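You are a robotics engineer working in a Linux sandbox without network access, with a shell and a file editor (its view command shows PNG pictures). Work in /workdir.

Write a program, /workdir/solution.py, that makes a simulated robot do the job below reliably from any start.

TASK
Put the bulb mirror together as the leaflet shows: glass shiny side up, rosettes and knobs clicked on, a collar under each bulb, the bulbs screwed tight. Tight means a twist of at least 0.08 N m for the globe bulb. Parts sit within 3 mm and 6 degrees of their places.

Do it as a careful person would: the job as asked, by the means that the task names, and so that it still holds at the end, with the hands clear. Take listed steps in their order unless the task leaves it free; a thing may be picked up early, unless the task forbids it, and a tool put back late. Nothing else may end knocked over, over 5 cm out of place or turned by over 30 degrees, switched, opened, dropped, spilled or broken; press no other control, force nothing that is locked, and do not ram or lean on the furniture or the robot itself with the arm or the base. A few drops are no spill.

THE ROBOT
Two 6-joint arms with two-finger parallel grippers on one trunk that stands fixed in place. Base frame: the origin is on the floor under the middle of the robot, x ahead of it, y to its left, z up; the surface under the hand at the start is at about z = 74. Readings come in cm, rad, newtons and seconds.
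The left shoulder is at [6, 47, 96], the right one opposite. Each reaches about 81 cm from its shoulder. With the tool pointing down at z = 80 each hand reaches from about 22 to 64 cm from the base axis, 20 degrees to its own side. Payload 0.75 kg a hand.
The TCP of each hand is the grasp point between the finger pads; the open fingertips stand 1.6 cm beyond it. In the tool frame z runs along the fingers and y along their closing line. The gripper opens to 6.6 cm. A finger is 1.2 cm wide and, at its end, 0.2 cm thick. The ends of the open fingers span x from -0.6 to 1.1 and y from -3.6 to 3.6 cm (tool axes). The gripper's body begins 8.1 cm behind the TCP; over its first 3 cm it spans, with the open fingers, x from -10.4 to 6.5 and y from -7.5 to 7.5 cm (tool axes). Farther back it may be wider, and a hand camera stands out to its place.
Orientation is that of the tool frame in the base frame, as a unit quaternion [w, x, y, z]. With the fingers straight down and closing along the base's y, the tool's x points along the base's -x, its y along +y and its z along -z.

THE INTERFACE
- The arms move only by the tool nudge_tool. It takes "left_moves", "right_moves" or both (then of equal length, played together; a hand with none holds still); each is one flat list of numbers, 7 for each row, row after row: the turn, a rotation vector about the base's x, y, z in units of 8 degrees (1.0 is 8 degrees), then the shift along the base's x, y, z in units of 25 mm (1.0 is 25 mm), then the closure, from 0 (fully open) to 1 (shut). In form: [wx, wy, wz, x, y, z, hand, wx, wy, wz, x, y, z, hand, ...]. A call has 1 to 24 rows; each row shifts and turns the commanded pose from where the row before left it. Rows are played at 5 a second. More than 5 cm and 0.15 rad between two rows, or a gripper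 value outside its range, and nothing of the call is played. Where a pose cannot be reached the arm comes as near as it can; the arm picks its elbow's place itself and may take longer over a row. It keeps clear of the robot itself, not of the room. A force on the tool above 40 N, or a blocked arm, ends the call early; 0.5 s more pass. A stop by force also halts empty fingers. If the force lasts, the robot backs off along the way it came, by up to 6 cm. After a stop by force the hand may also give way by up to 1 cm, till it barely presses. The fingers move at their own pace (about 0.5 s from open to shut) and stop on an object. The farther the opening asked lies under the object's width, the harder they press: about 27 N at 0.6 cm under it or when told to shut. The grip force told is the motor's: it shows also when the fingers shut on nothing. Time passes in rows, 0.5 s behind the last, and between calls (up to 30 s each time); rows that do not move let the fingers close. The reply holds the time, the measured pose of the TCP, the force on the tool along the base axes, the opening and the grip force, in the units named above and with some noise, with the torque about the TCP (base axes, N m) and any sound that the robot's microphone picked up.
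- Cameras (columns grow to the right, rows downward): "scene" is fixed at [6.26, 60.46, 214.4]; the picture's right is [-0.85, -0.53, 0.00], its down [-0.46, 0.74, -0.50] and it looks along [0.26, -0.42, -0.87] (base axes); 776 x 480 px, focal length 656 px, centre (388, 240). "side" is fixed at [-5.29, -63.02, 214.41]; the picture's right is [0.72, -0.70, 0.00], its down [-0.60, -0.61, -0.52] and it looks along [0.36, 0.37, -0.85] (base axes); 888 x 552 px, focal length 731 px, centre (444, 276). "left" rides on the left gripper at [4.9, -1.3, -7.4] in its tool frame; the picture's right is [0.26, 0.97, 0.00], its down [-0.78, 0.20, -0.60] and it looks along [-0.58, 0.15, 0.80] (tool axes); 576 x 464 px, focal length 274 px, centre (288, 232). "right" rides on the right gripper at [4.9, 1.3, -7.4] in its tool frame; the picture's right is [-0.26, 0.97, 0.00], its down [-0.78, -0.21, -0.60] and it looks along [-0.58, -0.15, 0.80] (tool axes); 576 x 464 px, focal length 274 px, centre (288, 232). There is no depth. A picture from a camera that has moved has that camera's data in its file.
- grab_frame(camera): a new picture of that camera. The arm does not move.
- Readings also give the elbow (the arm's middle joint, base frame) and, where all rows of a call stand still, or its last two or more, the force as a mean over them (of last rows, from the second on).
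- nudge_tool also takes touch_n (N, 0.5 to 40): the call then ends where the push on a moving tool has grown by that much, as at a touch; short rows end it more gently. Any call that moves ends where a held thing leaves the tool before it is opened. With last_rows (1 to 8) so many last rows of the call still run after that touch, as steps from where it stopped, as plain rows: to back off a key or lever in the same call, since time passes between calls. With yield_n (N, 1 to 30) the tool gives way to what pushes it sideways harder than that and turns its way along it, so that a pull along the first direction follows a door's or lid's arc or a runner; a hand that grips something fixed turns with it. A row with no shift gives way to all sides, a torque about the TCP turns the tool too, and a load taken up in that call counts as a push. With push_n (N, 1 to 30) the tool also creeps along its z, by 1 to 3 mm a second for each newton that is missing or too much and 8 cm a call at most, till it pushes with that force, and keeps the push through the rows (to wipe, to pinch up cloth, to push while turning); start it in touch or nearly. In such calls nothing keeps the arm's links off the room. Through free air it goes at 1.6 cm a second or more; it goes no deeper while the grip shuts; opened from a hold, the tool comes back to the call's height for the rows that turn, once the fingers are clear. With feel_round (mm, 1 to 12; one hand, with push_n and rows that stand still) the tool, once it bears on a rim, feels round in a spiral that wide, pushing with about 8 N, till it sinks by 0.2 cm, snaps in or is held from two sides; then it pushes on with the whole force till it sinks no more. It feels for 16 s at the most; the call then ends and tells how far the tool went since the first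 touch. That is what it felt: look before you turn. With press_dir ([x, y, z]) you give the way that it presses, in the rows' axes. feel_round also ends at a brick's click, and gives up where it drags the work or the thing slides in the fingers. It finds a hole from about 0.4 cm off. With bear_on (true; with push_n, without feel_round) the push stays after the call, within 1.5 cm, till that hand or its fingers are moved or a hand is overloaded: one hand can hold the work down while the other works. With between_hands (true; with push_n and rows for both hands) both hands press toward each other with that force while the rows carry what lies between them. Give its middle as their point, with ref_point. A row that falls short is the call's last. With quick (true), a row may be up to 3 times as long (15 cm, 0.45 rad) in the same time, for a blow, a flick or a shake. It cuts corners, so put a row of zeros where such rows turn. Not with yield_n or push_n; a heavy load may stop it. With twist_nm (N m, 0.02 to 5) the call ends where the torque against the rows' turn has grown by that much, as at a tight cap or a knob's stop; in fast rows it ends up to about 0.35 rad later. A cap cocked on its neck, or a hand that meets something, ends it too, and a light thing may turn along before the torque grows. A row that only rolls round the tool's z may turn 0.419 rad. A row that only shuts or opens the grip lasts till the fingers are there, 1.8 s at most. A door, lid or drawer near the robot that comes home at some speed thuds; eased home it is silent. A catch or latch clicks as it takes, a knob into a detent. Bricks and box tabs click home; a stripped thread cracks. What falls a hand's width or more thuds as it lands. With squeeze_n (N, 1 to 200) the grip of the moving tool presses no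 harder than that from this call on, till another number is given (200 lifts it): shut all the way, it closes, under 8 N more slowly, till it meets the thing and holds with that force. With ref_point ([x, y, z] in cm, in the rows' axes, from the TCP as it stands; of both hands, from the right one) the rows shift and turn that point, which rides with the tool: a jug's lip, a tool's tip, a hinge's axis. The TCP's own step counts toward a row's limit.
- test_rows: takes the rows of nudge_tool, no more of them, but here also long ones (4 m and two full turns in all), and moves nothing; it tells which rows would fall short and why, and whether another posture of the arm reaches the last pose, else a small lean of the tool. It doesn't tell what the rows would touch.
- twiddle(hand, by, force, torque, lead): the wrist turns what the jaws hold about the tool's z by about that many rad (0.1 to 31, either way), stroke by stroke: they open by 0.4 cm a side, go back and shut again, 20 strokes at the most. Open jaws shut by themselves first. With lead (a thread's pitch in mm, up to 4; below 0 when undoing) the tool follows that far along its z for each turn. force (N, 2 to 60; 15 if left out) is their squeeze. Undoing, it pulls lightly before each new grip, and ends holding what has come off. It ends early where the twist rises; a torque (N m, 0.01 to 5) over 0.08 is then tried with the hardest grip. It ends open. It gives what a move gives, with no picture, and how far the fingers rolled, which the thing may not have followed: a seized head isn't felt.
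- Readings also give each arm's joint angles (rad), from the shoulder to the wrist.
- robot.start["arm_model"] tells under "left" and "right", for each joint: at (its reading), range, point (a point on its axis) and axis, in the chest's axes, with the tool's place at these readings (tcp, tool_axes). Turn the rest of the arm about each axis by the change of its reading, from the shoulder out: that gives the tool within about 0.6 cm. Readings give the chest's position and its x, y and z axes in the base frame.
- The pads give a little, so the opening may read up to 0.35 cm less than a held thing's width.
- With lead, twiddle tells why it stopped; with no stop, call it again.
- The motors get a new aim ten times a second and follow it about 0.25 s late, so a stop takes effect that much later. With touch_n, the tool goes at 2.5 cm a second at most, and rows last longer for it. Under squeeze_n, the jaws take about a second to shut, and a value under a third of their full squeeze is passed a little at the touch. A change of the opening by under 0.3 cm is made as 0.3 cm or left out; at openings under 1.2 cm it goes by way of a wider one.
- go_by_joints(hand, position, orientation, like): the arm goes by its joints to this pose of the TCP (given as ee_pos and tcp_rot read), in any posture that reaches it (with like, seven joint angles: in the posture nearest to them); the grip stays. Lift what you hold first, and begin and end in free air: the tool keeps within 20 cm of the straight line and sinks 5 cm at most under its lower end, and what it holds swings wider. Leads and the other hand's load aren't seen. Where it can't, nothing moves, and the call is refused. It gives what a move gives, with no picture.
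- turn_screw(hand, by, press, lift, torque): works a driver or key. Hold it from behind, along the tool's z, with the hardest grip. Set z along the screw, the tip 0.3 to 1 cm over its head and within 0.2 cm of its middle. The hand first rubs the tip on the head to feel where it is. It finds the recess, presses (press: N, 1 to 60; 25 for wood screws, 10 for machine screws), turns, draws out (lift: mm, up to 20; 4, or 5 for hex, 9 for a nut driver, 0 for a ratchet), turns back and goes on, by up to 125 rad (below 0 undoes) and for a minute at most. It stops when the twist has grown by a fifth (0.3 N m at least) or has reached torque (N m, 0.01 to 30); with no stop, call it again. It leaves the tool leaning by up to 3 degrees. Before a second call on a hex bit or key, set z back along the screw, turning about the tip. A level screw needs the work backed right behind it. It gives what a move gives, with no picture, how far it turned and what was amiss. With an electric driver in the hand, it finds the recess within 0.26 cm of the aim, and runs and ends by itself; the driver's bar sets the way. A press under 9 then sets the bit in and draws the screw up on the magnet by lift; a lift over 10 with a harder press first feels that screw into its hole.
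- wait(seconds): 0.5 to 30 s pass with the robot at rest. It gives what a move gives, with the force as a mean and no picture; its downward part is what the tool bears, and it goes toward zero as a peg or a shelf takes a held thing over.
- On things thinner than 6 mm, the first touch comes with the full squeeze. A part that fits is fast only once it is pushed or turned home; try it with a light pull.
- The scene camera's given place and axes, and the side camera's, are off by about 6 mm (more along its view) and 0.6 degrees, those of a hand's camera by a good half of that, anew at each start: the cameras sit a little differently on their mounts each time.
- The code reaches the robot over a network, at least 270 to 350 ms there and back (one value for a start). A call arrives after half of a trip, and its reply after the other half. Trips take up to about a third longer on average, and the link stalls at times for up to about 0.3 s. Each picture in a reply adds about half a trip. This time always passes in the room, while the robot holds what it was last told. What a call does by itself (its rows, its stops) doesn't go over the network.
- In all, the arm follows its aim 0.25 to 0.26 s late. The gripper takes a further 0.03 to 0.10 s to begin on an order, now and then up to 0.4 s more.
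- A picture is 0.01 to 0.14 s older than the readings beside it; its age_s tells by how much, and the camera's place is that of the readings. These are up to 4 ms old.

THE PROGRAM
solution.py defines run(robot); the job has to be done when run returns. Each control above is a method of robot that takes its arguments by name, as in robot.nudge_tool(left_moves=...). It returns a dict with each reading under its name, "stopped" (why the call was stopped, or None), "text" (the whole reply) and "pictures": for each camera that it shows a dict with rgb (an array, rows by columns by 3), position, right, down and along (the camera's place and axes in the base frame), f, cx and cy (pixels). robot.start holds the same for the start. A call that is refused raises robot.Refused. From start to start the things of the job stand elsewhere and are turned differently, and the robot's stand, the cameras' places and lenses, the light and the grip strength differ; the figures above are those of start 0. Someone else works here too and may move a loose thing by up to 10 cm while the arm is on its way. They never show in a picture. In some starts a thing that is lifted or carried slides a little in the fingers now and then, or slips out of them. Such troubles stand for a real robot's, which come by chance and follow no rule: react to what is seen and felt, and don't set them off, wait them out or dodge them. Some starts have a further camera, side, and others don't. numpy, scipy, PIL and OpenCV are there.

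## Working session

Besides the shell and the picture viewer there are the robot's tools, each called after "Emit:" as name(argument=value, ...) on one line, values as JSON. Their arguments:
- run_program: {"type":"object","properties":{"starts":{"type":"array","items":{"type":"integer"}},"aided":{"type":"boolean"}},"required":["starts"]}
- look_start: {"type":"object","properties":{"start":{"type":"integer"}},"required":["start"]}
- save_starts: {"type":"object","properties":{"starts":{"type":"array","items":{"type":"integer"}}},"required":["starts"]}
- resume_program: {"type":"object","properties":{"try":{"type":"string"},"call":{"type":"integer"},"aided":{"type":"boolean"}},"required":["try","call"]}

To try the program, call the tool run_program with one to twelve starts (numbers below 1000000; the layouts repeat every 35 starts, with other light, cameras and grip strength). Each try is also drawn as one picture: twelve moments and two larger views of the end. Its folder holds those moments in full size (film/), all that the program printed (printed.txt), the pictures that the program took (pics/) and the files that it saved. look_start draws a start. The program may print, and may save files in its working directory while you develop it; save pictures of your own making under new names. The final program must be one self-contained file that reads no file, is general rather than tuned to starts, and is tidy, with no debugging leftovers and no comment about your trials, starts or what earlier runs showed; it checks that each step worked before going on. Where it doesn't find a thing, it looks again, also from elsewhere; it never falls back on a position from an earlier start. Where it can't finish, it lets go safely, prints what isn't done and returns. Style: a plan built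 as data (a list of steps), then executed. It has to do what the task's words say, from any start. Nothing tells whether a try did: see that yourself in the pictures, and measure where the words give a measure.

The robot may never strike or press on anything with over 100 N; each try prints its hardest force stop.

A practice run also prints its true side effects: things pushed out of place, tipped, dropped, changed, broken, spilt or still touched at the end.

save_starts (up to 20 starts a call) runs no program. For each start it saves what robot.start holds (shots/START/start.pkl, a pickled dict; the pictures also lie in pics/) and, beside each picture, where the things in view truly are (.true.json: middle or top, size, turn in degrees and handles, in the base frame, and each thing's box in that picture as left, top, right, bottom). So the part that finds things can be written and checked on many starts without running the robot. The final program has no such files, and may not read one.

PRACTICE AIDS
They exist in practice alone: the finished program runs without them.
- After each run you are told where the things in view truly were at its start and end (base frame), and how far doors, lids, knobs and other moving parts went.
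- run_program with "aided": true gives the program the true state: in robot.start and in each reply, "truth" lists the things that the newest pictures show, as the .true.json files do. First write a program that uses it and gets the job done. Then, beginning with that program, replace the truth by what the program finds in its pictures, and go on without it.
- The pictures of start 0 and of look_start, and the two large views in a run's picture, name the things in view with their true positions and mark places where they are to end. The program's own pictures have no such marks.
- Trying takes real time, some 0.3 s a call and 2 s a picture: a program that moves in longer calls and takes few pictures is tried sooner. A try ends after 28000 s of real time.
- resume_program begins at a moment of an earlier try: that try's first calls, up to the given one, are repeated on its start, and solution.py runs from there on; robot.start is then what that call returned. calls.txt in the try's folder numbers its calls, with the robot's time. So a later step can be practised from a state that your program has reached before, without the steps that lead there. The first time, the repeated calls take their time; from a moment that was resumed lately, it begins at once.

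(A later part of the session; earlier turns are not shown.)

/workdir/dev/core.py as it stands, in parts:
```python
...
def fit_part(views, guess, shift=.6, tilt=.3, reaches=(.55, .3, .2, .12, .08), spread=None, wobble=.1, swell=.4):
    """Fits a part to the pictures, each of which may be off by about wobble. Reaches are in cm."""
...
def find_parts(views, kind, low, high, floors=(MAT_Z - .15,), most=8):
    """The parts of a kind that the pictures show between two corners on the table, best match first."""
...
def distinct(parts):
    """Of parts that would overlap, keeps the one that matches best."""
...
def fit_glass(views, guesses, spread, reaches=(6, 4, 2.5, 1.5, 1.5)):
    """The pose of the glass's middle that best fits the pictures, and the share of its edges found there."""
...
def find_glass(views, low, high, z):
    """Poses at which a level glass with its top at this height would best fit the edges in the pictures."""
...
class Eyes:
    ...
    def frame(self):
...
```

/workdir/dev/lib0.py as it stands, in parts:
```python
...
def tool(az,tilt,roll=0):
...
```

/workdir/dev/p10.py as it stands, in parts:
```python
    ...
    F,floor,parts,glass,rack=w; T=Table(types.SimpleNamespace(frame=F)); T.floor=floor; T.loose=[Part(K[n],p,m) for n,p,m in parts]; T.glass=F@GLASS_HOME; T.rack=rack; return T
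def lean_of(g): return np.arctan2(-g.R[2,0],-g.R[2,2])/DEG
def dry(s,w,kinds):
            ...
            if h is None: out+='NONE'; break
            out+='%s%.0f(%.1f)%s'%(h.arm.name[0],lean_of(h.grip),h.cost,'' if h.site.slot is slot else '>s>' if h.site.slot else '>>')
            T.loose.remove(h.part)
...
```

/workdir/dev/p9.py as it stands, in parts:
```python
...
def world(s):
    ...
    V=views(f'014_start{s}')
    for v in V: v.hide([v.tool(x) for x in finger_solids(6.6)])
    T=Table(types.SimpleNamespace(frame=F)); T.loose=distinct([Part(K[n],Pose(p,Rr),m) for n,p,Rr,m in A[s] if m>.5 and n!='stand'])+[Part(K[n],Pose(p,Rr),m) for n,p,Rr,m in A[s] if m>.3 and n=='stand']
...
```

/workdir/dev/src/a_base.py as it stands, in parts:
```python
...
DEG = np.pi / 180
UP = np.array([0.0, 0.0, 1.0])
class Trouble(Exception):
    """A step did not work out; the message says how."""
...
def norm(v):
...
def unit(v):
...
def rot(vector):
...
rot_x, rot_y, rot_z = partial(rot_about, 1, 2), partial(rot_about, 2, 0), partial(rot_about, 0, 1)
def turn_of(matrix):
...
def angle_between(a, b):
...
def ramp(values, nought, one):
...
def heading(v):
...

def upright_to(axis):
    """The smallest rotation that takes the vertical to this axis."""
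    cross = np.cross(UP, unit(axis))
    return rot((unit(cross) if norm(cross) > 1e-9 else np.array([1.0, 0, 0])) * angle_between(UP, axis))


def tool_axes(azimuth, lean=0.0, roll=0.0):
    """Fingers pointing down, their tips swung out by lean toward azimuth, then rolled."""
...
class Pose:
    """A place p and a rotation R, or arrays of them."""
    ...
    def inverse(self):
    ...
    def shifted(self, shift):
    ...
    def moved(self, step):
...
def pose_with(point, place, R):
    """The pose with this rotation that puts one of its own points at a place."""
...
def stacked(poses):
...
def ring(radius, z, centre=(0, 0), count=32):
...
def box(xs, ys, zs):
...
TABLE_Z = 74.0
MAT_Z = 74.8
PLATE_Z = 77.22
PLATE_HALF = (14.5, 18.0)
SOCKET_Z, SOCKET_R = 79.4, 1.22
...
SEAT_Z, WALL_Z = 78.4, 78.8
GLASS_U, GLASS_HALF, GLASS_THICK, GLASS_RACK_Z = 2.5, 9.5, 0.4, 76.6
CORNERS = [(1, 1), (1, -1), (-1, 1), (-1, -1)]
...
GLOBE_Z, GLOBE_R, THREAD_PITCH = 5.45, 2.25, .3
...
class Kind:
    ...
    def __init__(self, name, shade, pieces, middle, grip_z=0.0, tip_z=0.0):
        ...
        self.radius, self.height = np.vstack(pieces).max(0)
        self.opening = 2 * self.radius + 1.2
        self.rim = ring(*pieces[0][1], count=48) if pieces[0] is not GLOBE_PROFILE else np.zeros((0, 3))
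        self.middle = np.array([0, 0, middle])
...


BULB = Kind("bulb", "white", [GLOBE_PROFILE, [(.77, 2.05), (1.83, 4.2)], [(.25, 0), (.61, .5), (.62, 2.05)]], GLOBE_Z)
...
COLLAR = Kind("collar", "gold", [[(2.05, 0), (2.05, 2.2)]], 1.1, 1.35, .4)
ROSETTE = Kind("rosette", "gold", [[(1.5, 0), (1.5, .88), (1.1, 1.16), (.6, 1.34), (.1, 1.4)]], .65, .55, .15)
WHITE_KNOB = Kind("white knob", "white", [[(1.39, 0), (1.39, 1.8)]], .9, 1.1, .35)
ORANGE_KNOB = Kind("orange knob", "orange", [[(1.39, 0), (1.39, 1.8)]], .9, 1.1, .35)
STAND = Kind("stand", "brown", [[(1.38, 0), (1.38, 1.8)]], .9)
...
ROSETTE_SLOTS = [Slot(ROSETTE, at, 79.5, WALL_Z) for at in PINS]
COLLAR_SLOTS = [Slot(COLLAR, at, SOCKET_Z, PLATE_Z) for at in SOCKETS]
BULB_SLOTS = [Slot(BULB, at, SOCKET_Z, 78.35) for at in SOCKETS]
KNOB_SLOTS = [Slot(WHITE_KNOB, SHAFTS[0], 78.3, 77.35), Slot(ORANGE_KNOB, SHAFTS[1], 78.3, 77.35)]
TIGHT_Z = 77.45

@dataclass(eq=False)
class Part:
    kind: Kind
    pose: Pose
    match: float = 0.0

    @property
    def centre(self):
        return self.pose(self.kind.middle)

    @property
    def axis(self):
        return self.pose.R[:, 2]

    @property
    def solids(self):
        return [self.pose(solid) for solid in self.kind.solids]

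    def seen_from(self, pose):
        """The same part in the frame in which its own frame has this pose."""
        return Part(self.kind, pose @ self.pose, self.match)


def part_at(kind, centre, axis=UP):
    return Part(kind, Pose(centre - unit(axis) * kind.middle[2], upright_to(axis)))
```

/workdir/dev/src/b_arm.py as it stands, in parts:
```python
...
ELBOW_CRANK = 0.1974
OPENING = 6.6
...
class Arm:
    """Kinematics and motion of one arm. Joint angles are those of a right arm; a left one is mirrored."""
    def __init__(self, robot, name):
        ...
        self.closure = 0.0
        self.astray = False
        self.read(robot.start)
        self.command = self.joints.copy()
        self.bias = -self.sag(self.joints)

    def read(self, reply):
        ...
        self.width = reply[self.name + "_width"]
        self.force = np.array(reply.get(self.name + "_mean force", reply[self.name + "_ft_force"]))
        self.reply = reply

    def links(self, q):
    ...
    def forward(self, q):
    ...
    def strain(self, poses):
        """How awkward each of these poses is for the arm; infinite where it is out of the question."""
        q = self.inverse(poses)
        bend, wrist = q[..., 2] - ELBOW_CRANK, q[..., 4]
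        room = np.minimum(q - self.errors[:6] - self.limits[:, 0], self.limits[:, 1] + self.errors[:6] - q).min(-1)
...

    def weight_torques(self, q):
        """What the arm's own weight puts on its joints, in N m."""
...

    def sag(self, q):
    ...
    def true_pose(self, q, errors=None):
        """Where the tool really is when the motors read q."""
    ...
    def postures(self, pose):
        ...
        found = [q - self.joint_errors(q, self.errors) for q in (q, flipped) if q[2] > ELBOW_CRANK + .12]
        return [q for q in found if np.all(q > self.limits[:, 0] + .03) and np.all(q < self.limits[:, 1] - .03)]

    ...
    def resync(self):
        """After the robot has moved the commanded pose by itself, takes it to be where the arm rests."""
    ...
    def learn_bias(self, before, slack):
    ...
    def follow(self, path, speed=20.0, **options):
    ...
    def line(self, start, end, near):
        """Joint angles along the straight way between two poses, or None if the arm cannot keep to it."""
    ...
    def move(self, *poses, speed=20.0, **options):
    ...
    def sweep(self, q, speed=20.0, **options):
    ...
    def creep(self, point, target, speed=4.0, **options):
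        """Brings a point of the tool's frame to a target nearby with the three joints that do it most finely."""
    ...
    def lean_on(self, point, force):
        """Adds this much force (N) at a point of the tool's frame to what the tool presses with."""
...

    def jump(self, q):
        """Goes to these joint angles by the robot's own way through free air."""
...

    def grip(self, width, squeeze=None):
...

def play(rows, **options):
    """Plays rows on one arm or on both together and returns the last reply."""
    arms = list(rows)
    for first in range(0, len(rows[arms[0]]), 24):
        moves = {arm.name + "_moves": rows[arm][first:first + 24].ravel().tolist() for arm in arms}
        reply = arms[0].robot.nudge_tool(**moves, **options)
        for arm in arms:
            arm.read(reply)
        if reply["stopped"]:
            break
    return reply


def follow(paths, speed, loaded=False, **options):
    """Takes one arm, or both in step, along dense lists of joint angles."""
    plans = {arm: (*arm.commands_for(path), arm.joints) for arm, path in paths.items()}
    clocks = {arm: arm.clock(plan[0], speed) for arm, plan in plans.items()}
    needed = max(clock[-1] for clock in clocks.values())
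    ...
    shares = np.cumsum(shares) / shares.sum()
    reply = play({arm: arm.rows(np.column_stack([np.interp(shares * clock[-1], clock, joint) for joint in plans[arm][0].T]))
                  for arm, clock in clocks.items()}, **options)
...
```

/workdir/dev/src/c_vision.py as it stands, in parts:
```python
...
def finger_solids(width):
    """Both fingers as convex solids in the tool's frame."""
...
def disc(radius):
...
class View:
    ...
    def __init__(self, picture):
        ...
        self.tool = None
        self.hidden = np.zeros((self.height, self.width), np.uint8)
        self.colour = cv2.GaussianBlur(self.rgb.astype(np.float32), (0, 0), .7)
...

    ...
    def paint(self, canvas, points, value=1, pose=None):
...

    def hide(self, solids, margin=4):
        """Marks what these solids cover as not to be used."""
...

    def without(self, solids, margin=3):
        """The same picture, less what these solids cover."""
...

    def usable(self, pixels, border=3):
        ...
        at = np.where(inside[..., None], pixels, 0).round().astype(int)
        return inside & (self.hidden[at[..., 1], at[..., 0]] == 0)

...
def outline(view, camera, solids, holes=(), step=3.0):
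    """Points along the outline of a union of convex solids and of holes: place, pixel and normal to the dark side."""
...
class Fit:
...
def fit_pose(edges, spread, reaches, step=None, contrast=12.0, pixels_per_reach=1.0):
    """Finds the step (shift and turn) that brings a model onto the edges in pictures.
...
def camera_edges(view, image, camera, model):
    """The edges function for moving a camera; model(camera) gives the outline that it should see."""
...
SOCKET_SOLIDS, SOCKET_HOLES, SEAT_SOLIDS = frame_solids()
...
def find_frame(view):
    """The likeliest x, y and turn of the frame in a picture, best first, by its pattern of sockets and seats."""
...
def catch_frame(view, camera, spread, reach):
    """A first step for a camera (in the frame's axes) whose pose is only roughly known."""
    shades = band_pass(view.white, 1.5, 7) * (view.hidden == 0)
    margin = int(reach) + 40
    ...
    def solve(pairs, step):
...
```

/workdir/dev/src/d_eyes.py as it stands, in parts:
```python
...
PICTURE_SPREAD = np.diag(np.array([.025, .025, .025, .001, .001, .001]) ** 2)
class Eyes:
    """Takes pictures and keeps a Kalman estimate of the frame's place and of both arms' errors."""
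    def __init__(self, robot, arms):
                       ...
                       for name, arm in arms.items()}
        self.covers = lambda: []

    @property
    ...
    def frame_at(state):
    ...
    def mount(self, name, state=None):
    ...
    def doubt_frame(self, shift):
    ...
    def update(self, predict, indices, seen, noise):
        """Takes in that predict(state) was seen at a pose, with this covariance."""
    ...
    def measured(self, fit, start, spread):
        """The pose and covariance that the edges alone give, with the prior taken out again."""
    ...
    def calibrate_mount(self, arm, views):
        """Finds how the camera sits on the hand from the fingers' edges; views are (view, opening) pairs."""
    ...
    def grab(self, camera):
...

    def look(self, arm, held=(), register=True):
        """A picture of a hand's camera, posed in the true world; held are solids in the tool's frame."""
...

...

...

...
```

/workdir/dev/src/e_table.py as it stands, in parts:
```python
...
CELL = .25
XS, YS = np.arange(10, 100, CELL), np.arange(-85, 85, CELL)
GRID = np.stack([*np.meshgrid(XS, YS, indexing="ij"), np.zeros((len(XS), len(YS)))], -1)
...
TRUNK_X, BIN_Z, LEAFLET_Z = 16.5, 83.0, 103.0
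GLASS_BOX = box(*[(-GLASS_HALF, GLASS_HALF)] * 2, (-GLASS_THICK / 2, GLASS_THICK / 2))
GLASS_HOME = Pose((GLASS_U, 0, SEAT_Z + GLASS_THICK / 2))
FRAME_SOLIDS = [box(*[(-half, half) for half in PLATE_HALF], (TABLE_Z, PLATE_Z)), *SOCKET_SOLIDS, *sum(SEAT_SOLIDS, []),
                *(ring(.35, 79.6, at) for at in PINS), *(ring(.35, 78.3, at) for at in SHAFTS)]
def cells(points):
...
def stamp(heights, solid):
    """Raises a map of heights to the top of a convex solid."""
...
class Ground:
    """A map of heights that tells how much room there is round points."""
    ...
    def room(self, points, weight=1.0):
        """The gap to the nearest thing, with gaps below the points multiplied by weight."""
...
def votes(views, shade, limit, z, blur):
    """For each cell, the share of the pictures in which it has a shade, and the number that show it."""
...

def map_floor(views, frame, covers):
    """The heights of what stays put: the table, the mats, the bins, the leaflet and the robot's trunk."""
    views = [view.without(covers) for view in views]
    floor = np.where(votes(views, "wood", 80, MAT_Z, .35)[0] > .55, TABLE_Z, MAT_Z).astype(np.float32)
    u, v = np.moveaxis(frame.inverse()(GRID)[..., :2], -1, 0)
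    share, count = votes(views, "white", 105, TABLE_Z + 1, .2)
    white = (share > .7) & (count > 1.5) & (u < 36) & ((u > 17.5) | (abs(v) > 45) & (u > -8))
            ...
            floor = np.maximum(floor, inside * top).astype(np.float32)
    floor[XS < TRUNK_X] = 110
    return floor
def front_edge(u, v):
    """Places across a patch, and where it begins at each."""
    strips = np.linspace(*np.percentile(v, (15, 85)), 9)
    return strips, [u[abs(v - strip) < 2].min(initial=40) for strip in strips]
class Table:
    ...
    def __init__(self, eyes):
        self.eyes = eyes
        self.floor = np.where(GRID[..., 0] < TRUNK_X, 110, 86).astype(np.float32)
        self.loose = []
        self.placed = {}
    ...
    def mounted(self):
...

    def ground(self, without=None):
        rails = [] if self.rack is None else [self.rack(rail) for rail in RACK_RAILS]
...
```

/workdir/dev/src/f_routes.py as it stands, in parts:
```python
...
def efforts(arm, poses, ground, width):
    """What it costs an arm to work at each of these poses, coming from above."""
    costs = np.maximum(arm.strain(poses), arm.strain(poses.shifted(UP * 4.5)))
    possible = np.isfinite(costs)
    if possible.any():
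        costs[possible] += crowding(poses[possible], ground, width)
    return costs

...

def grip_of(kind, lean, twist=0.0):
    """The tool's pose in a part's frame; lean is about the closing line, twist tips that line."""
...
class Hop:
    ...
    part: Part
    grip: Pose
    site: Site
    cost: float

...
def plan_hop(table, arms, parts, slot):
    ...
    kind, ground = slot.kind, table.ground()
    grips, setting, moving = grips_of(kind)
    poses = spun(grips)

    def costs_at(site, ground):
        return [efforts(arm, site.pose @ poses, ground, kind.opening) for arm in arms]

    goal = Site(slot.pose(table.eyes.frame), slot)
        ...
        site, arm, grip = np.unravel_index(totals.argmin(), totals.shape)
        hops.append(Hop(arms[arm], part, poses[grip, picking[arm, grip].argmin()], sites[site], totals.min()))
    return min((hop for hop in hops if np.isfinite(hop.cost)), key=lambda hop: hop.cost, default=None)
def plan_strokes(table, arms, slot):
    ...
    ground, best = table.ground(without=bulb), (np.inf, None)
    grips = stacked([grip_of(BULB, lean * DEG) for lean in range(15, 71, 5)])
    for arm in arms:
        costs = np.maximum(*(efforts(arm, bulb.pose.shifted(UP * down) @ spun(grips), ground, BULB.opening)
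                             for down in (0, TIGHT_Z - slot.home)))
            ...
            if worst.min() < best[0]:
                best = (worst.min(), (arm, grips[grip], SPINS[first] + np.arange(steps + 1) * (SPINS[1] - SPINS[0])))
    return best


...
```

```bash
cd /workdir/dev; python3 - <<'E'
s=open('src/b_arm.py').read()
a=s.index("        bend, wrist = q[..., 2]"); b=s.index('    def weight_torques')
s=s[:a]+'''        rooms = np.minimum(q - self.errors[:6] - self.limits[:, 0], self.limits[:, 1] + self.errors[:6] - q)
        shares = np.array([ramp(q[..., 2] - ELBOW_CRANK, .75, .25), ramp(q[..., 4], .6, .12),
                           ramp(rooms[..., 1], .15, .02), ramp(rooms[..., 2:].min(-1), .5, .13)])
        cost = np.tensordot([4, 6, 3, 3], shares ** 2, 1) + .2 * q[..., 3] ** 2 + .08 * q[..., 5] ** 2
        return np.where(np.all(shares < 1, axis=0), cost, np.inf)

'''+s[b:]
s=s.replace("np.all(q > self.limits[:, 0] + .03) and np.all(q < self.limits[:, 1] - .03)","np.all(q > self.limits[:, 0]) and np.all(q < self.limits[:, 1])")
open('src/b_arm.py','w').write(s)

s=open('src/e_table.py').read()
s=s.replace('''    floor = np.where(votes(views, "wood", 80, MAT_Z, .35)[0] > .55, TABLE_Z, MAT_Z).astype(np.float32)
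    u, v = np.moveaxis(frame.inverse()(GRID)[..., :2], -1, 0)
''','''    floor = np.full(GRID.shape[:2], TABLE_Z, np.float32)
    u, v = np.moveaxis(frame.inverse()(GRID)[..., :2], -1, 0)
    share, count = votes(views, "wood", 80, MAT_Z, .2)
    grey = (1 - 2 * share) * np.minimum(count, 1) * (abs(u) < 22)
    for side in (1, -1):
        stamp(floor, find_mat(np.where((side * v > PLATE_HALF[1]) & (side * v < 50), grey, -.2)))
''')
s=s.replace('''def map_floor(''','''def find_mat(grey):
    """The corners of a mat, from a map that is 1 where the table is covered and -1 where it is bare."""
    reach, best = np.arange(-20, 20.1, CELL), (-np.inf, None)
    grid = np.stack(np.meshgrid(reach, reach, indexing="ij"), -1)
    for turn in np.arange(-20, 20.5) * DEG:
        pattern = ramp((abs(grid @ rot_z(turn)[:2, :2]) - MAT_HALF).max(-1), CELL / 2, -CELL / 2)
        scores = cv2.matchTemplate(grey.astype(np.float32), pattern.astype(np.float32), cv2.TM_CCORR)
        i, j = np.unravel_index(scores.argmax(), scores.shape)
        best = max(best, (scores[i, j], Pose((XS[i] - reach[0], YS[j] - reach[0], 0), rot_z(turn))), key=lambda entry: entry[0])
    return best[1](box(*[(-half, half) for half in MAT_HALF], (MAT_Z,)))


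def map_floor(''')
s=s.replace("XS, YS = np.arange(10, 100, CELL)","XS, YS = np.arange(10, 100, CELL)")
open('src/e_table.py','w').write(s)
s=open('src/a_base.py').read()
s=s.replace("MAT_Z = 74.8\n","MAT_Z, MAT_HALF = 74.8, (15.4, 10.35)\n").replace("        self.opening = 2 * self.radius + 1.2\n","")
open('src/a_base.py','w').write(s)

s=open('src/f_routes.py').read()
a=s.index('def grip_of(kind'); b=s.index('@dataclass(eq=False)\nclass Site')
s=s[:a]+'''@dataclass(eq=False)
class Grip:
    """The tool's pose in a part's frame, the width that it holds, the opening that it comes with,
    and what it costs for merely moving the part and for setting it into its slot."""
    pose: Pose
    width: float
    opening: float
    moving: float
    setting: float


def side_grip(kind, lean, spare):
    """A grip on a part's upright side, leaning about the closing line."""
    tip = kind.tip_z + .5 * abs(np.sin(lean))
    depth = max(0, kind.grip_z - tip) / np.cos(lean)
    pose = pose_with(TIP - (0, 0, depth), UP * max(tip, kind.grip_z), tool_axes(0, lean))
    cost = (lean / (45 * DEG)) ** 2
    return Grip(pose, 2 * kind.radius, 2 * kind.radius + spare, cost + 2.4 - 2 * spare, 2 * cost + 2.4 - 2 * spare)


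def globe_grip(lean, twist=0.0, tight=False):
    """A grip on a bulb's globe; twist tips the closing line. A tight one needs less room and less reach."""
    pose = pose_with(GLOBE_PAD + (.08, 0, .6) if tight else GLOBE_PAD, BULB.middle, rot_x(twist) @ tool_axes(0, lean))
    cost = (twist / (20 * DEG)) ** 2 + (lean / (120 * DEG)) ** 2 + 1.5 * tight
    unseen, flat = ramp(lean, 24 * DEG, 0), ramp(abs(lean), 50 * DEG, 90 * DEG)
    return Grip(pose, 2 * GLOBE_R, 2 * GLOBE_R + (.7 if tight else 1.2), cost, 2 * cost + 2.5 * unseen + 2 * flat ** 2)


def thread_grip(lean):
    """A grip on the thread of a lying bulb, good only for moving it."""
    return Grip(pose_with(TIP - (0, 0, .3), UP * 1.45, tool_axes(0, lean)), 1.24, 2.6, 3.5, np.inf)


@cache
def grips_of(kind):
    if kind is not BULB:
        return [side_grip(kind, lean * DEG, spare) for spare in (1.2, .7) for lean in range(-35, 51, 5)]
    return [globe_grip(lean * DEG, twist * DEG, tight) for tight in (False, True)
            for lean in range(-120, 121, 8) for twist in (0, 10, -10, 20, -20)] \\
        + [thread_grip(side * lean * DEG) for side in (1, -1) for lean in range(72, 125, 6)]


'''+s[b:]
s=s.replace('''    grip: Pose
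    site: Site
''','''    grip: Grip
    spin: float
    site: Site
''')
s=s.replace('''    grips, setting, moving = grips_of(kind)
    poses = spun(grips)

    def costs_at(site, ground):
        return [efforts(arm, site.pose @ poses, ground, kind.opening) for arm in arms]
''','''    grips = grips_of(kind)
    moving, setting = [grip.moving for grip in grips], [grip.setting for grip in grips]
    groups = [(opening, spun(stacked([grip.pose for grip in group])))
              for opening, group in itertools.groupby(grips, key=lambda grip: grip.opening)]

    def costs_at(site, ground):
        return [np.vstack([efforts(arm, site.pose @ poses, ground, opening) for opening, poses in groups]) for arm in arms]
''')
s=s.replace("hops.append(Hop(arms[arm], part, poses[grip, picking[arm, grip].argmin()], sites[site], totals.min()))","hops.append(Hop(arms[arm], part, grips[grip], SPINS[picking[arm, grip].argmin()], sites[site], totals.min()))")
s=s.replace("grips = stacked([grip_of(BULB, lean * DEG) for lean in range(15, 71, 5)])","grips = [globe_grip(lean * DEG) for lean in range(15, 71, 5)]\n    poses = spun(stacked([grip.pose for grip in grips]))")
s=s.replace("@ spun(grips), ground, BULB.opening)","@ poses, ground, grips[0].opening)")
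s=s.replace("    costs = np.maximum(arm.strain(poses), arm.strain(poses.shifted(UP * 4.5)))\n    possible = np.isfinite(costs)\n    if possible.any():\n        costs[possible] += crowding(poses[possible], ground, width)\n",
"""    costs = np.full(poses.p.shape[:-1], np.inf)
    possible = (poses.R[..., 2, 2] < .15) & (np.linalg.norm(poses.p - arm.shoulder, axis=-1) < arm.upper + arm.fore + arm.hand)
    costs[possible] = np.maximum(arm.strain(poses[possible]), arm.strain(poses[possible].shifted(UP * 4.5)))
    possible = np.isfinite(costs)
    costs[possible] += crowding(poses[possible], ground, width)
""")
open('src/f_routes.py','w').write(s)
E
sed -i 's/def lean_of(g): return/def lean_of(g):\n    g=g.pose; return/; s/lean_of(h.grip),h.cost/lean_of(h.grip),h.cost/' p10.py; sed -i "s/out+='%s%.0f(%.1f)%s'%(h.arm.name\[0\],/out+='%s%.0f(%.1f)%s'%(h.arm.name[0]+('T' if h.grip.width<2 else '!' if h.grip.opening-h.grip.width<1 else ''),/" p10.py; python3 build.py; python3 p9.py; python3 p10.py rcbwo 352 354 358 361 366
```

```text
350 2.1 352 2.2 354 1.6 358 2.1 359 2.2 360 1.5 361 2.3 365 1.9 366 1.5 370 1.5 384 1.5 352 [39.38  4.35]
  ros: l-5(0.5) | l35(2.6) | l-5(0.3) | l-10(0.7)
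  col: r0(3.0)>>l0(0.0) | r5(0.1) | r0(3.0)>>l0(0.0) | r-5(0.0) | r0(3.2)>>l0(0.0) | r-5(0.0)
  bul: r24(3.6)>s>l24(0.1) [l15 100 3.1] | r24(0.3) [r15 100 3.1] | r56(5.7) [l15 100 3.1] | r104(5.1)>>r32(0.7) [r15 100 3.1] | r!56(6.7) [l15 100 3.2] | r!-56(6.7)>>r40(0.8) [r15 100 3.1]
  whi: l-10(0.2) | l-15(4.3) 43s
354 [45.08  0.55]
  ros: l20(1.0) | l0(4.0)>>r20(0.8) | l5(0.2) | l20(10.3)
  col: r0(3.2)>>l10(0.2) | r10(0.3) | r0(3.0)>>l0(0.0) | r0(0.0) | r0(3.0)>>l0(0.0) | r-15(0.3)
  bul: r24(4.0)>s>l40(0.6) [l25 100 3.2] | r24(0.2) [r20 100 3.1] | r56(4.3) [l15 100 3.1] | r64(2.1) [r15 100 3.1] | r56(2.8) [l15 100 3.1] | r40(4.0) [r15 100 3.1]
  whi: l5(0.5) | l5(13.7) 37s
358 [46.99 15.33]
  ros: l-10(0.7) | l35(1.9) | l-5(0.3) | l-5(0.1)
  col: l20(0.5) | r40(2.4) | l30(2.8) | r25(1.0) | r0(3.1)>>l0(0.0) | r-10(0.6)
  bul: r24(3.4)>s>l24(0.1) [l15 100 3.1] | r48(1.0) [l45 60 6.1] | r-56(6.7)>>l32(2.6) [l15 100 3.1] | r!32(6.8) [l35 90 3.6] | rT84(9.6)>>l32(2.7) [l15 100 3.2] | rT108(8.0)>>r32(0.4) [l15 100 3.1]
  whi: l-5(2.4) | l-10(3.2) 42s
361 [55.23  4.07]
  ros: l40(2.4) | l5(11.1)>>r45(7.9) | l5(0.0) | l30(1.7)
  col: r0(4.5)>>l35(1.5) | r35(4.2) | r20(3.6)>>l10(0.1) | r20(0.6) | r20(3.6)>>l5(0.1) | r5(0.1)
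  bul: r24(4.4)>s>l48(1.2) [l40 90 4.6] | r48(1.0) [r45 60 6.6] | r24(4.4)>s>l48(1.3) [l20 100 3.1] | r56(5.0) [r30 90 3.6] | r!56(10.2)>s>l48(1.4) [l15 100 3.1] | rT96(14.1)>>r32(0.4) [r15 100 3.1]
  whi: l5(2.3) | l10(1.6) 41s
366 [50.19  0.68]
  ros: l30(1.8) | l5(4.6)>>r30(1.4) | l5(0.0) | l30(1.6)
  col: r5(3.7)>>l20(0.7) | r20(0.9) | r5(3.1)>>l5(0.0) | r5(0.1) | r5(3.4)>>l5(0.1) | r-10(0.2)
  bul: r24(4.6)>s>l48(1.3) [l35 100 3.7] | r32(1.3) [r35 100 3.5] | r32(5.6)>s>l48(1.3) [l15 100 3.1] | r48(3.0) [r15 100 3.1] | r64(3.8) [l15 100 3.1] | r!56(13.7) [r15 100 3.1]
  whi: l5(0.1) | l10(3.0) 36s
```

View /workdir/v/a.png

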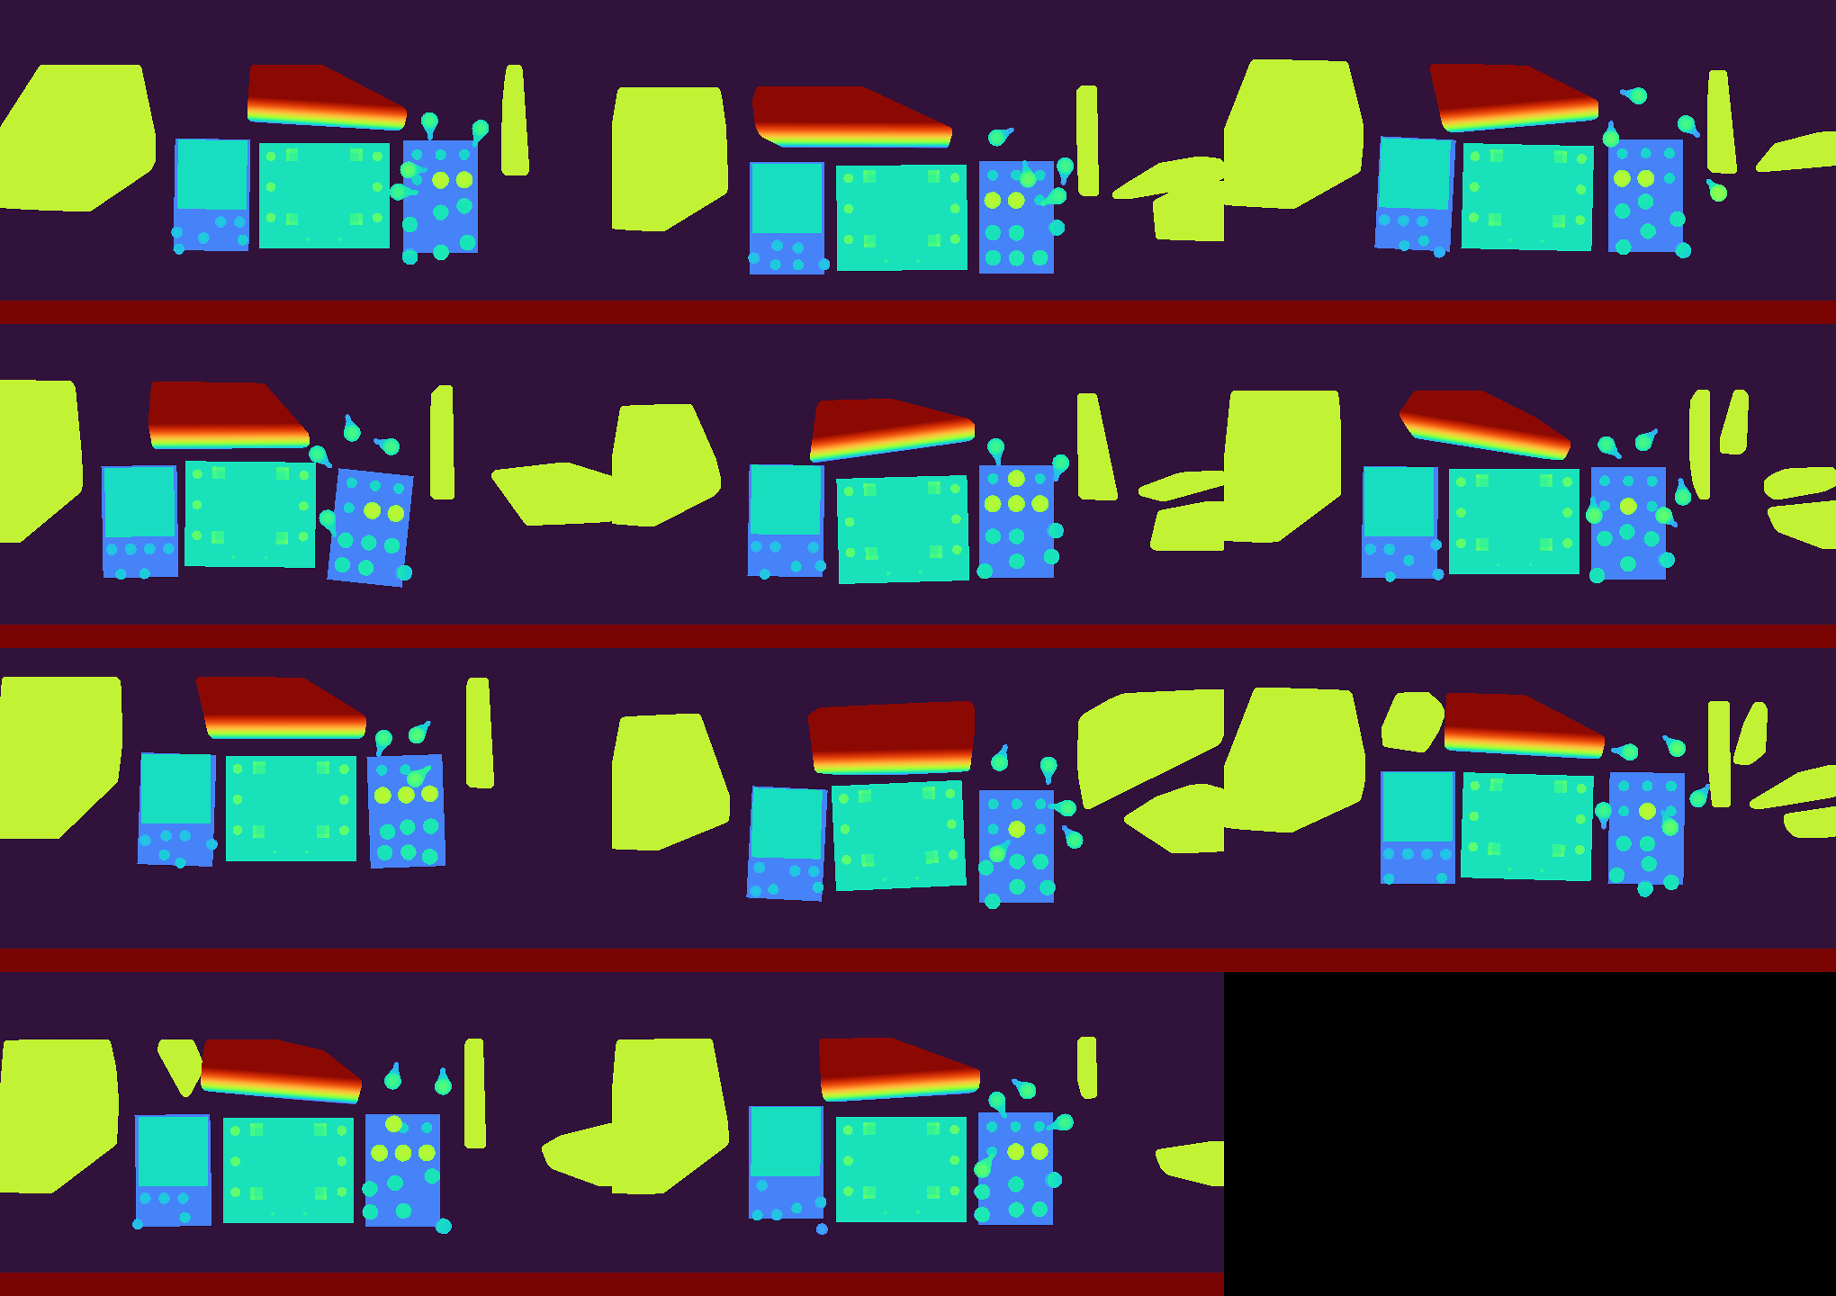

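```bash
cd /workdir/dev; python3 - <<'E'
s=open('src/e_table.py').read()
a=s.index('    share, count = votes(views, "white"'); b=s.index('    floor[XS < TRUNK_X]')
s=s[:a]+'''    share, count = votes(views, "wood", 80, TABLE_Z + 1, .2)
    taken = (share < .25) & (count > 1.5) & (floor < MAT_Z - .1) & (u < 34) & (abs(v) < 64) \\
        & ((u > 17.5) | (abs(v) > 45) & (u > -6))
    count, labels = cv2.connectedComponents(cv2.morphologyEx(taken.astype(np.uint8), cv2.MORPH_OPEN, disc(3)))
    for patch in (labels == label for label in range(1, count)):
        inside = cv2.dilate(patch.astype(np.uint8), disc(2))
        if patch.sum() * CELL ** 2 < 40:
            continue
        if abs(v[patch]).min() < 10:
            behind = u - np.polyval(np.polyfit(*front_edge(u[patch], v[patch]), 1), v)
            top = np.maximum.accumulate(inside, 0) * np.clip(TABLE_Z + 4 * (behind + 1), TABLE_Z, LEAFLET_Z)
        else:
            outward = slice(None, None, 1 if v[patch].mean() > 0 else -1)
            top = np.maximum.accumulate(inside[:, outward], 1)[:, outward] * BIN_Z
        floor = np.maximum(floor, top).astype(np.float32)
'''+s[b:]
s=s.replace("strips = np.linspace(*np.percentile(v, (15, 85)), 9)","strips = np.linspace(-11, 11, 9)")
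s=s.replace('''        self.floor = np.where(GRID[..., 0] < TRUNK_X, 110, 86).astype(np.float32)
''','''        self.floor = None
''')
s=s.replace('''    def ground(self, without=None):''','''    def assume_floor(self):
        """Until the table has been mapped, takes everything on it to be as high as it could be."""
        u, v = np.moveaxis(self.eyes.frame.inverse()(GRID)[..., :2], -1, 0)
        tall = (GRID[..., 0] < TRUNK_X) | (u > 19) & (abs(v) < 24)
        self.floor = np.where(tall, LEAFLET_Z, BIN_Z).astype(np.float32)

    def landmarks(self, view, held):
        """The picture less what covers the frame's white marks, and those marks and their holes in the frame's axes."""
        frame = self.eyes.frame
        collars = [part for part in self.mounted() if part.kind is COLLAR]
        solids, holes, tops = sum(SEAT_SOLIDS, []), [], []
        for socket, hole, collar, bulb in zip(SOCKET_SOLIDS, SOCKET_HOLES, COLLAR_SLOTS, BULB_SLOTS):
            if self.placed.get(bulb) == TIGHT_Z:
                solids = solids + Part(BULB, Pose((*bulb.at, TIGHT_Z))).solids[:2]
            elif bulb not in self.placed:
                solids = solids + [ring(SOCKET_R, SOCKET_Z, bulb.at) if collar in self.placed else socket]
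                holes.append(hole)
                tops.append(frame(ring(SOCKET_R, SOCKET_Z, bulb.at)))
        covers = [part for part in self.loose + self.mounted() + held
                  if part.kind is not COLLAR or all(norm(part.centre - other.centre) > .1 for other in collars)]
        covers = [solid for part in covers for solid in part.solids
                  if part.kind is not BULB or abs(part.pose.p[2] - TIGHT_Z) > 1e-6]
        masked = view.without(covers + ([] if self.glass is None else [self.glass(GLASS_BOX)]), 4)
        masked.hidden |= view.mask([part.solids[0] for part in collars], 3) & ~view.mask(tops, 2)
        return masked, solids, holes

    def ground(self, without=None):''')
open('src/e_table.py','w').write(s)

s=open('src/c_vision.py').read()
a=s.index('    def hide(self, solids'); b=s.index('    def without(')
s=s[:a]+'''    def mask(self, solids, margin):
        """The pixels that these solids cover."""
        canvas = np.zeros((self.height, self.width), np.uint8)
        for solid in solids:
            self.paint(canvas, solid)
        return cv2.dilate(canvas, disc(margin)) > 0

    def hide(self, solids, margin=4):
        """Marks what these solids cover as not to be used."""
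        self.hidden = self.hidden | self.mask(solids, margin)

'''+s[b:]
s=s.replace("self.hidden = np.zeros((self.height, self.width), np.uint8)","self.hidden = np.zeros((self.height, self.width), bool)")
s=s.replace("(self.hidden[at[..., 1], at[..., 0]] == 0)","~self.hidden[at[..., 1], at[..., 0]]").replace("* (view.hidden == 0)","* ~view.hidden")
open('src/c_vision.py','w').write(s)

s=open('src/d_eyes.py').read()
s=s.replace("        self.covers = lambda: []\n","")
a=s.index('    def look(self, arm'); 
s=s[:a]+'''    def look(self, arm, landmarks=None):
        """A picture of a hand's camera, posed in the true world, and corrected by the marks that landmarks(view) gives."""
        view = self.grab(arm.name)
        name, slot, q = arm.name, self.slots[arm.name], arm.joints.copy()
        drift = arm.forward(q).inverse() @ view.told @ self.mounts[name].inverse()

        def predict(state):
            return self.frame_at(state).inverse() @ arm.true_pose(q, state[slot]) @ drift @ self.mount(name, state)

        def place(camera):
            view.pose = self.frame @ camera
            view.tool = view.pose @ self.mount(name).inverse()

        place(predict(self.state))
        view.hide([view.tool(solid) for solid in finger_solids(arm.width)])
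        camera = landmarks and self.register(*landmarks(view), predict, [0, 1, 2, *range(slot.start, slot.stop)])
        if camera:
            place(camera)
        view.registered = bool(camera)
        return view

    def register(self, view, solids, holes, predict, indices):
        """Fits a picture to the frame's marks and learns from it; gives the camera's pose in the frame's axes, or None."""
        start, rates = predict(self.state), self.rates(predict, indices)
        spread = rates @ self.spread @ rates.T + PICTURE_SPREAD
        edges = camera_edges(view, view.shades["white"], start, lambda camera: outline(view, camera, solids, holes))
        slopes = edges(np.zeros(6), 2)[0]
        if len(slopes) < 40:
            return None
        doubt = np.sqrt(np.einsum("ij,jk,ik->i", slopes, spread, slopes)).mean()
        step = np.zeros(6) if doubt < 4 else catch_frame(view, start, spread, np.clip(4 * doubt, 15, 70))
        if step is None:
            return None
        fit = fit_pose(edges, spread, (6, 4, 3, 2, 2), step)
        if fit.share < .62 or fit.count < 30:
            return None
        seen, noise = self.measured(fit, start, spread)
        self.update(predict, indices, seen, noise + PICTURE_SPREAD)
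        return start.moved(fit.step)
'''
open('src/d_eyes.py','w').write(s)

s=open('src/b_arm.py').read()
s=s.replace('''    def jump(self, q):''','''    def relax(self):
        """Stops pressing, without moving."""
        command = self.joints + self.sag(self.joints) + self.bias
        rows = self.rows([(self.command + command) / 2, command])
        self.command = command
        return play({self: rows})

    def aim(self, point, target, within=.06, tries=4):
        """Creeps until a point of the tool's frame is at a target, more closely across than up and down."""
        for _ in range(tries):
            if norm((self.pose(point) - target) * (1, 1, .4)) < within:
                break
            self.creep(point, target)

    def jump(self, q):''')
a=s.index('def play(rows'); b=s.index('def follow(paths')
s=s[:a]+'''def play(rows, **options):
    """Plays rows on one arm or on both together and returns the last reply; a stop is a Trouble."""
    arms = list(rows)
    for first in range(0, len(rows[arms[0]]), 24):
        moves = {arm.name + "_moves": rows[arm][first:first + 24].ravel().tolist() for arm in arms}
        reply = arms[0].robot.nudge_tool(**moves, **options)
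        for arm in arms:
            arm.read(reply)
            arm.heard += reply.get("heard", "")
            if reply["stopped"] or "out of reach" in reply["text"]:
                arm.resync()
        if reply["stopped"]:
            raise Trouble(reply["stopped"])
    return reply


'''+s[b:]
a=s.index("    reply = play({arm: arm.rows(np.column_stack")
s=s[:a]+'''    rows = {arm: arm.rows(np.column_stack([np.interp(shares * clock[-1], clock, joint) for joint in plans[arm][0].T]))
            for arm, clock in clocks.items()}
    for arm, plan in plans.items():
        arm.command = plan[0][-1]
    reply = play(rows, **options)
    for arm, (_, slack, before) in plans.items():
        if not loaded:
            arm.learn_bias(before, slack)
    return reply
'''
s=s.replace("        self.astray = False\n","        self.astray = False\n        self.heard = \"\"\n        self.load = None\n",1)
s=s.replace('''        self.force = np.array(reply.get(self.name + "_mean force", reply[self.name + "_ft_force"]))
        self.reply = reply
''','''        self.twist = reply[self.name + "_moment"][2]
''')
open('src/b_arm.py','w').write(s)
s=open('src/a_base.py').read()
s=s.replace('''def upright_to(axis):
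    """The smallest rotation that takes the vertical to this axis."""
    cross = np.cross(UP, unit(axis))
    return rot((unit(cross) if norm(cross) > 1e-9 else np.array([1.0, 0, 0])) * angle_between(UP, axis))
''','''def swing(start, end):
    """The smallest rotation that takes one direction to another."""
    cross = np.cross(start, end)
    return rot((unit(cross) if norm(cross) > 1e-9 else np.array([1.0, 0, 0])) * angle_between(start, end))
''').replace("upright_to(axis)","swing(UP, axis)")
open('src/a_base.py','w').write(s)
E
cat > src/g_hands.py <<'E'


# ---------------------------------------------------------------- moving about and looking

PARK = np.array([25, 55, 105])
CALIBRATION_LOOKS = [(-10, 2, 102, 0, 0, 0), (-10, 4, 92, 0, -10, 0), (-10, 10, 92, -50, 10, 0),
                     (-6, 16, 90, -70, 20, 0), (8, 12, 90, -30, 10, -90), (-12, -2, 88, -30, 15, 80)]
LEFT_LOOKS = [(-9, 32, 24, -10, 0, 0), (-9, 30, 22, -70, 0, 0), (5, 32, 32, 0, 0, 0), (5, 30, 28, -60, 0, 0),
              (-10, 38, 26, 40, 0, 0)]
RIGHT_LOOKS = [(-8, -33, 26, 0, 0, 0), (-8, -31, 24, 60, 0, 0), (6, -44, 28, -35, 0, 0), (6, -33, 28, 45, 0, 0),
               (20, -36, 28, -10, 5, 0), (20, -33, 28, 30, 10, 0), (16, -36, 26, 15, 30, 130), (10, -42, 27, 0, 20, -120)]
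FRAME_LOOKS = [(-5, 6, 28, -20, 0, 0), (4, 8, 26, -70, 5, 0), (-5, -6, 28, 20, 0, 0), (4, -8, 26, 70, 5, 0)]
RIM_LOOKS = [(-17, 20, 26, -60, 0, 0), (-5, 50, 30, 20, 0, 0), (20, 32, 30, -10, 10, 0),
             (-17, -20, 26, 60, 0, 0), (-8, -52, 30, -30, 0, 0), (26, -40, 28, 0, 20, 0)]
FLOORS = {TABLE_Z, MAT_Z, PLATE_Z, WALL_Z}


class Hands:
    """Both arms, with what they know of the table."""

    def __init__(self, robot):
        self.robot = robot
        self.arms = self.left, self.right = Arm(robot, "left"), Arm(robot, "right")
        self.eyes = Eyes(robot, {arm.name: arm for arm in self.arms})
        self.table = Table(self.eyes)

    def travel(self, arm, q, speed=24.0):
        if q is None:
            raise Trouble(f"the {arm.name} arm cannot get there")
        if arm.astray and arm.pose.p[2] > 84:
            arm.jump(arm.joints)
        load = arm.load.solids if arm.load else []
        arm.follow(plan_way(arm, q, self.table.ground(), load)[1:], speed)

    def park(self, arm):
        place = PARK * (1, arm.side, 1)
        if norm(arm.pose.p - place) > 5:
            self.travel(arm, arm.solve(Pose(place, tool_axes(0))), 30.0)

    def go(self, arm, q):
        """Takes one arm through free air to a posture, with the other one out of the way."""
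        self.park(self.left if arm is self.right else self.right)
        self.travel(arm, q)

    def look(self, arm):
        return self.eyes.look(arm, lambda view: self.table.landmarks(view, [arm.load.seen_from(view.tool)] if arm.load else []))

    def look_round(self, looks):
        """Pictures of places (u, v) of the frame's axes, each from a distance, an azimuth, a lean and a roll."""
        views = []
        for u, v, distance, *angles in looks:
            arm = self.left if v > 0 else self.right
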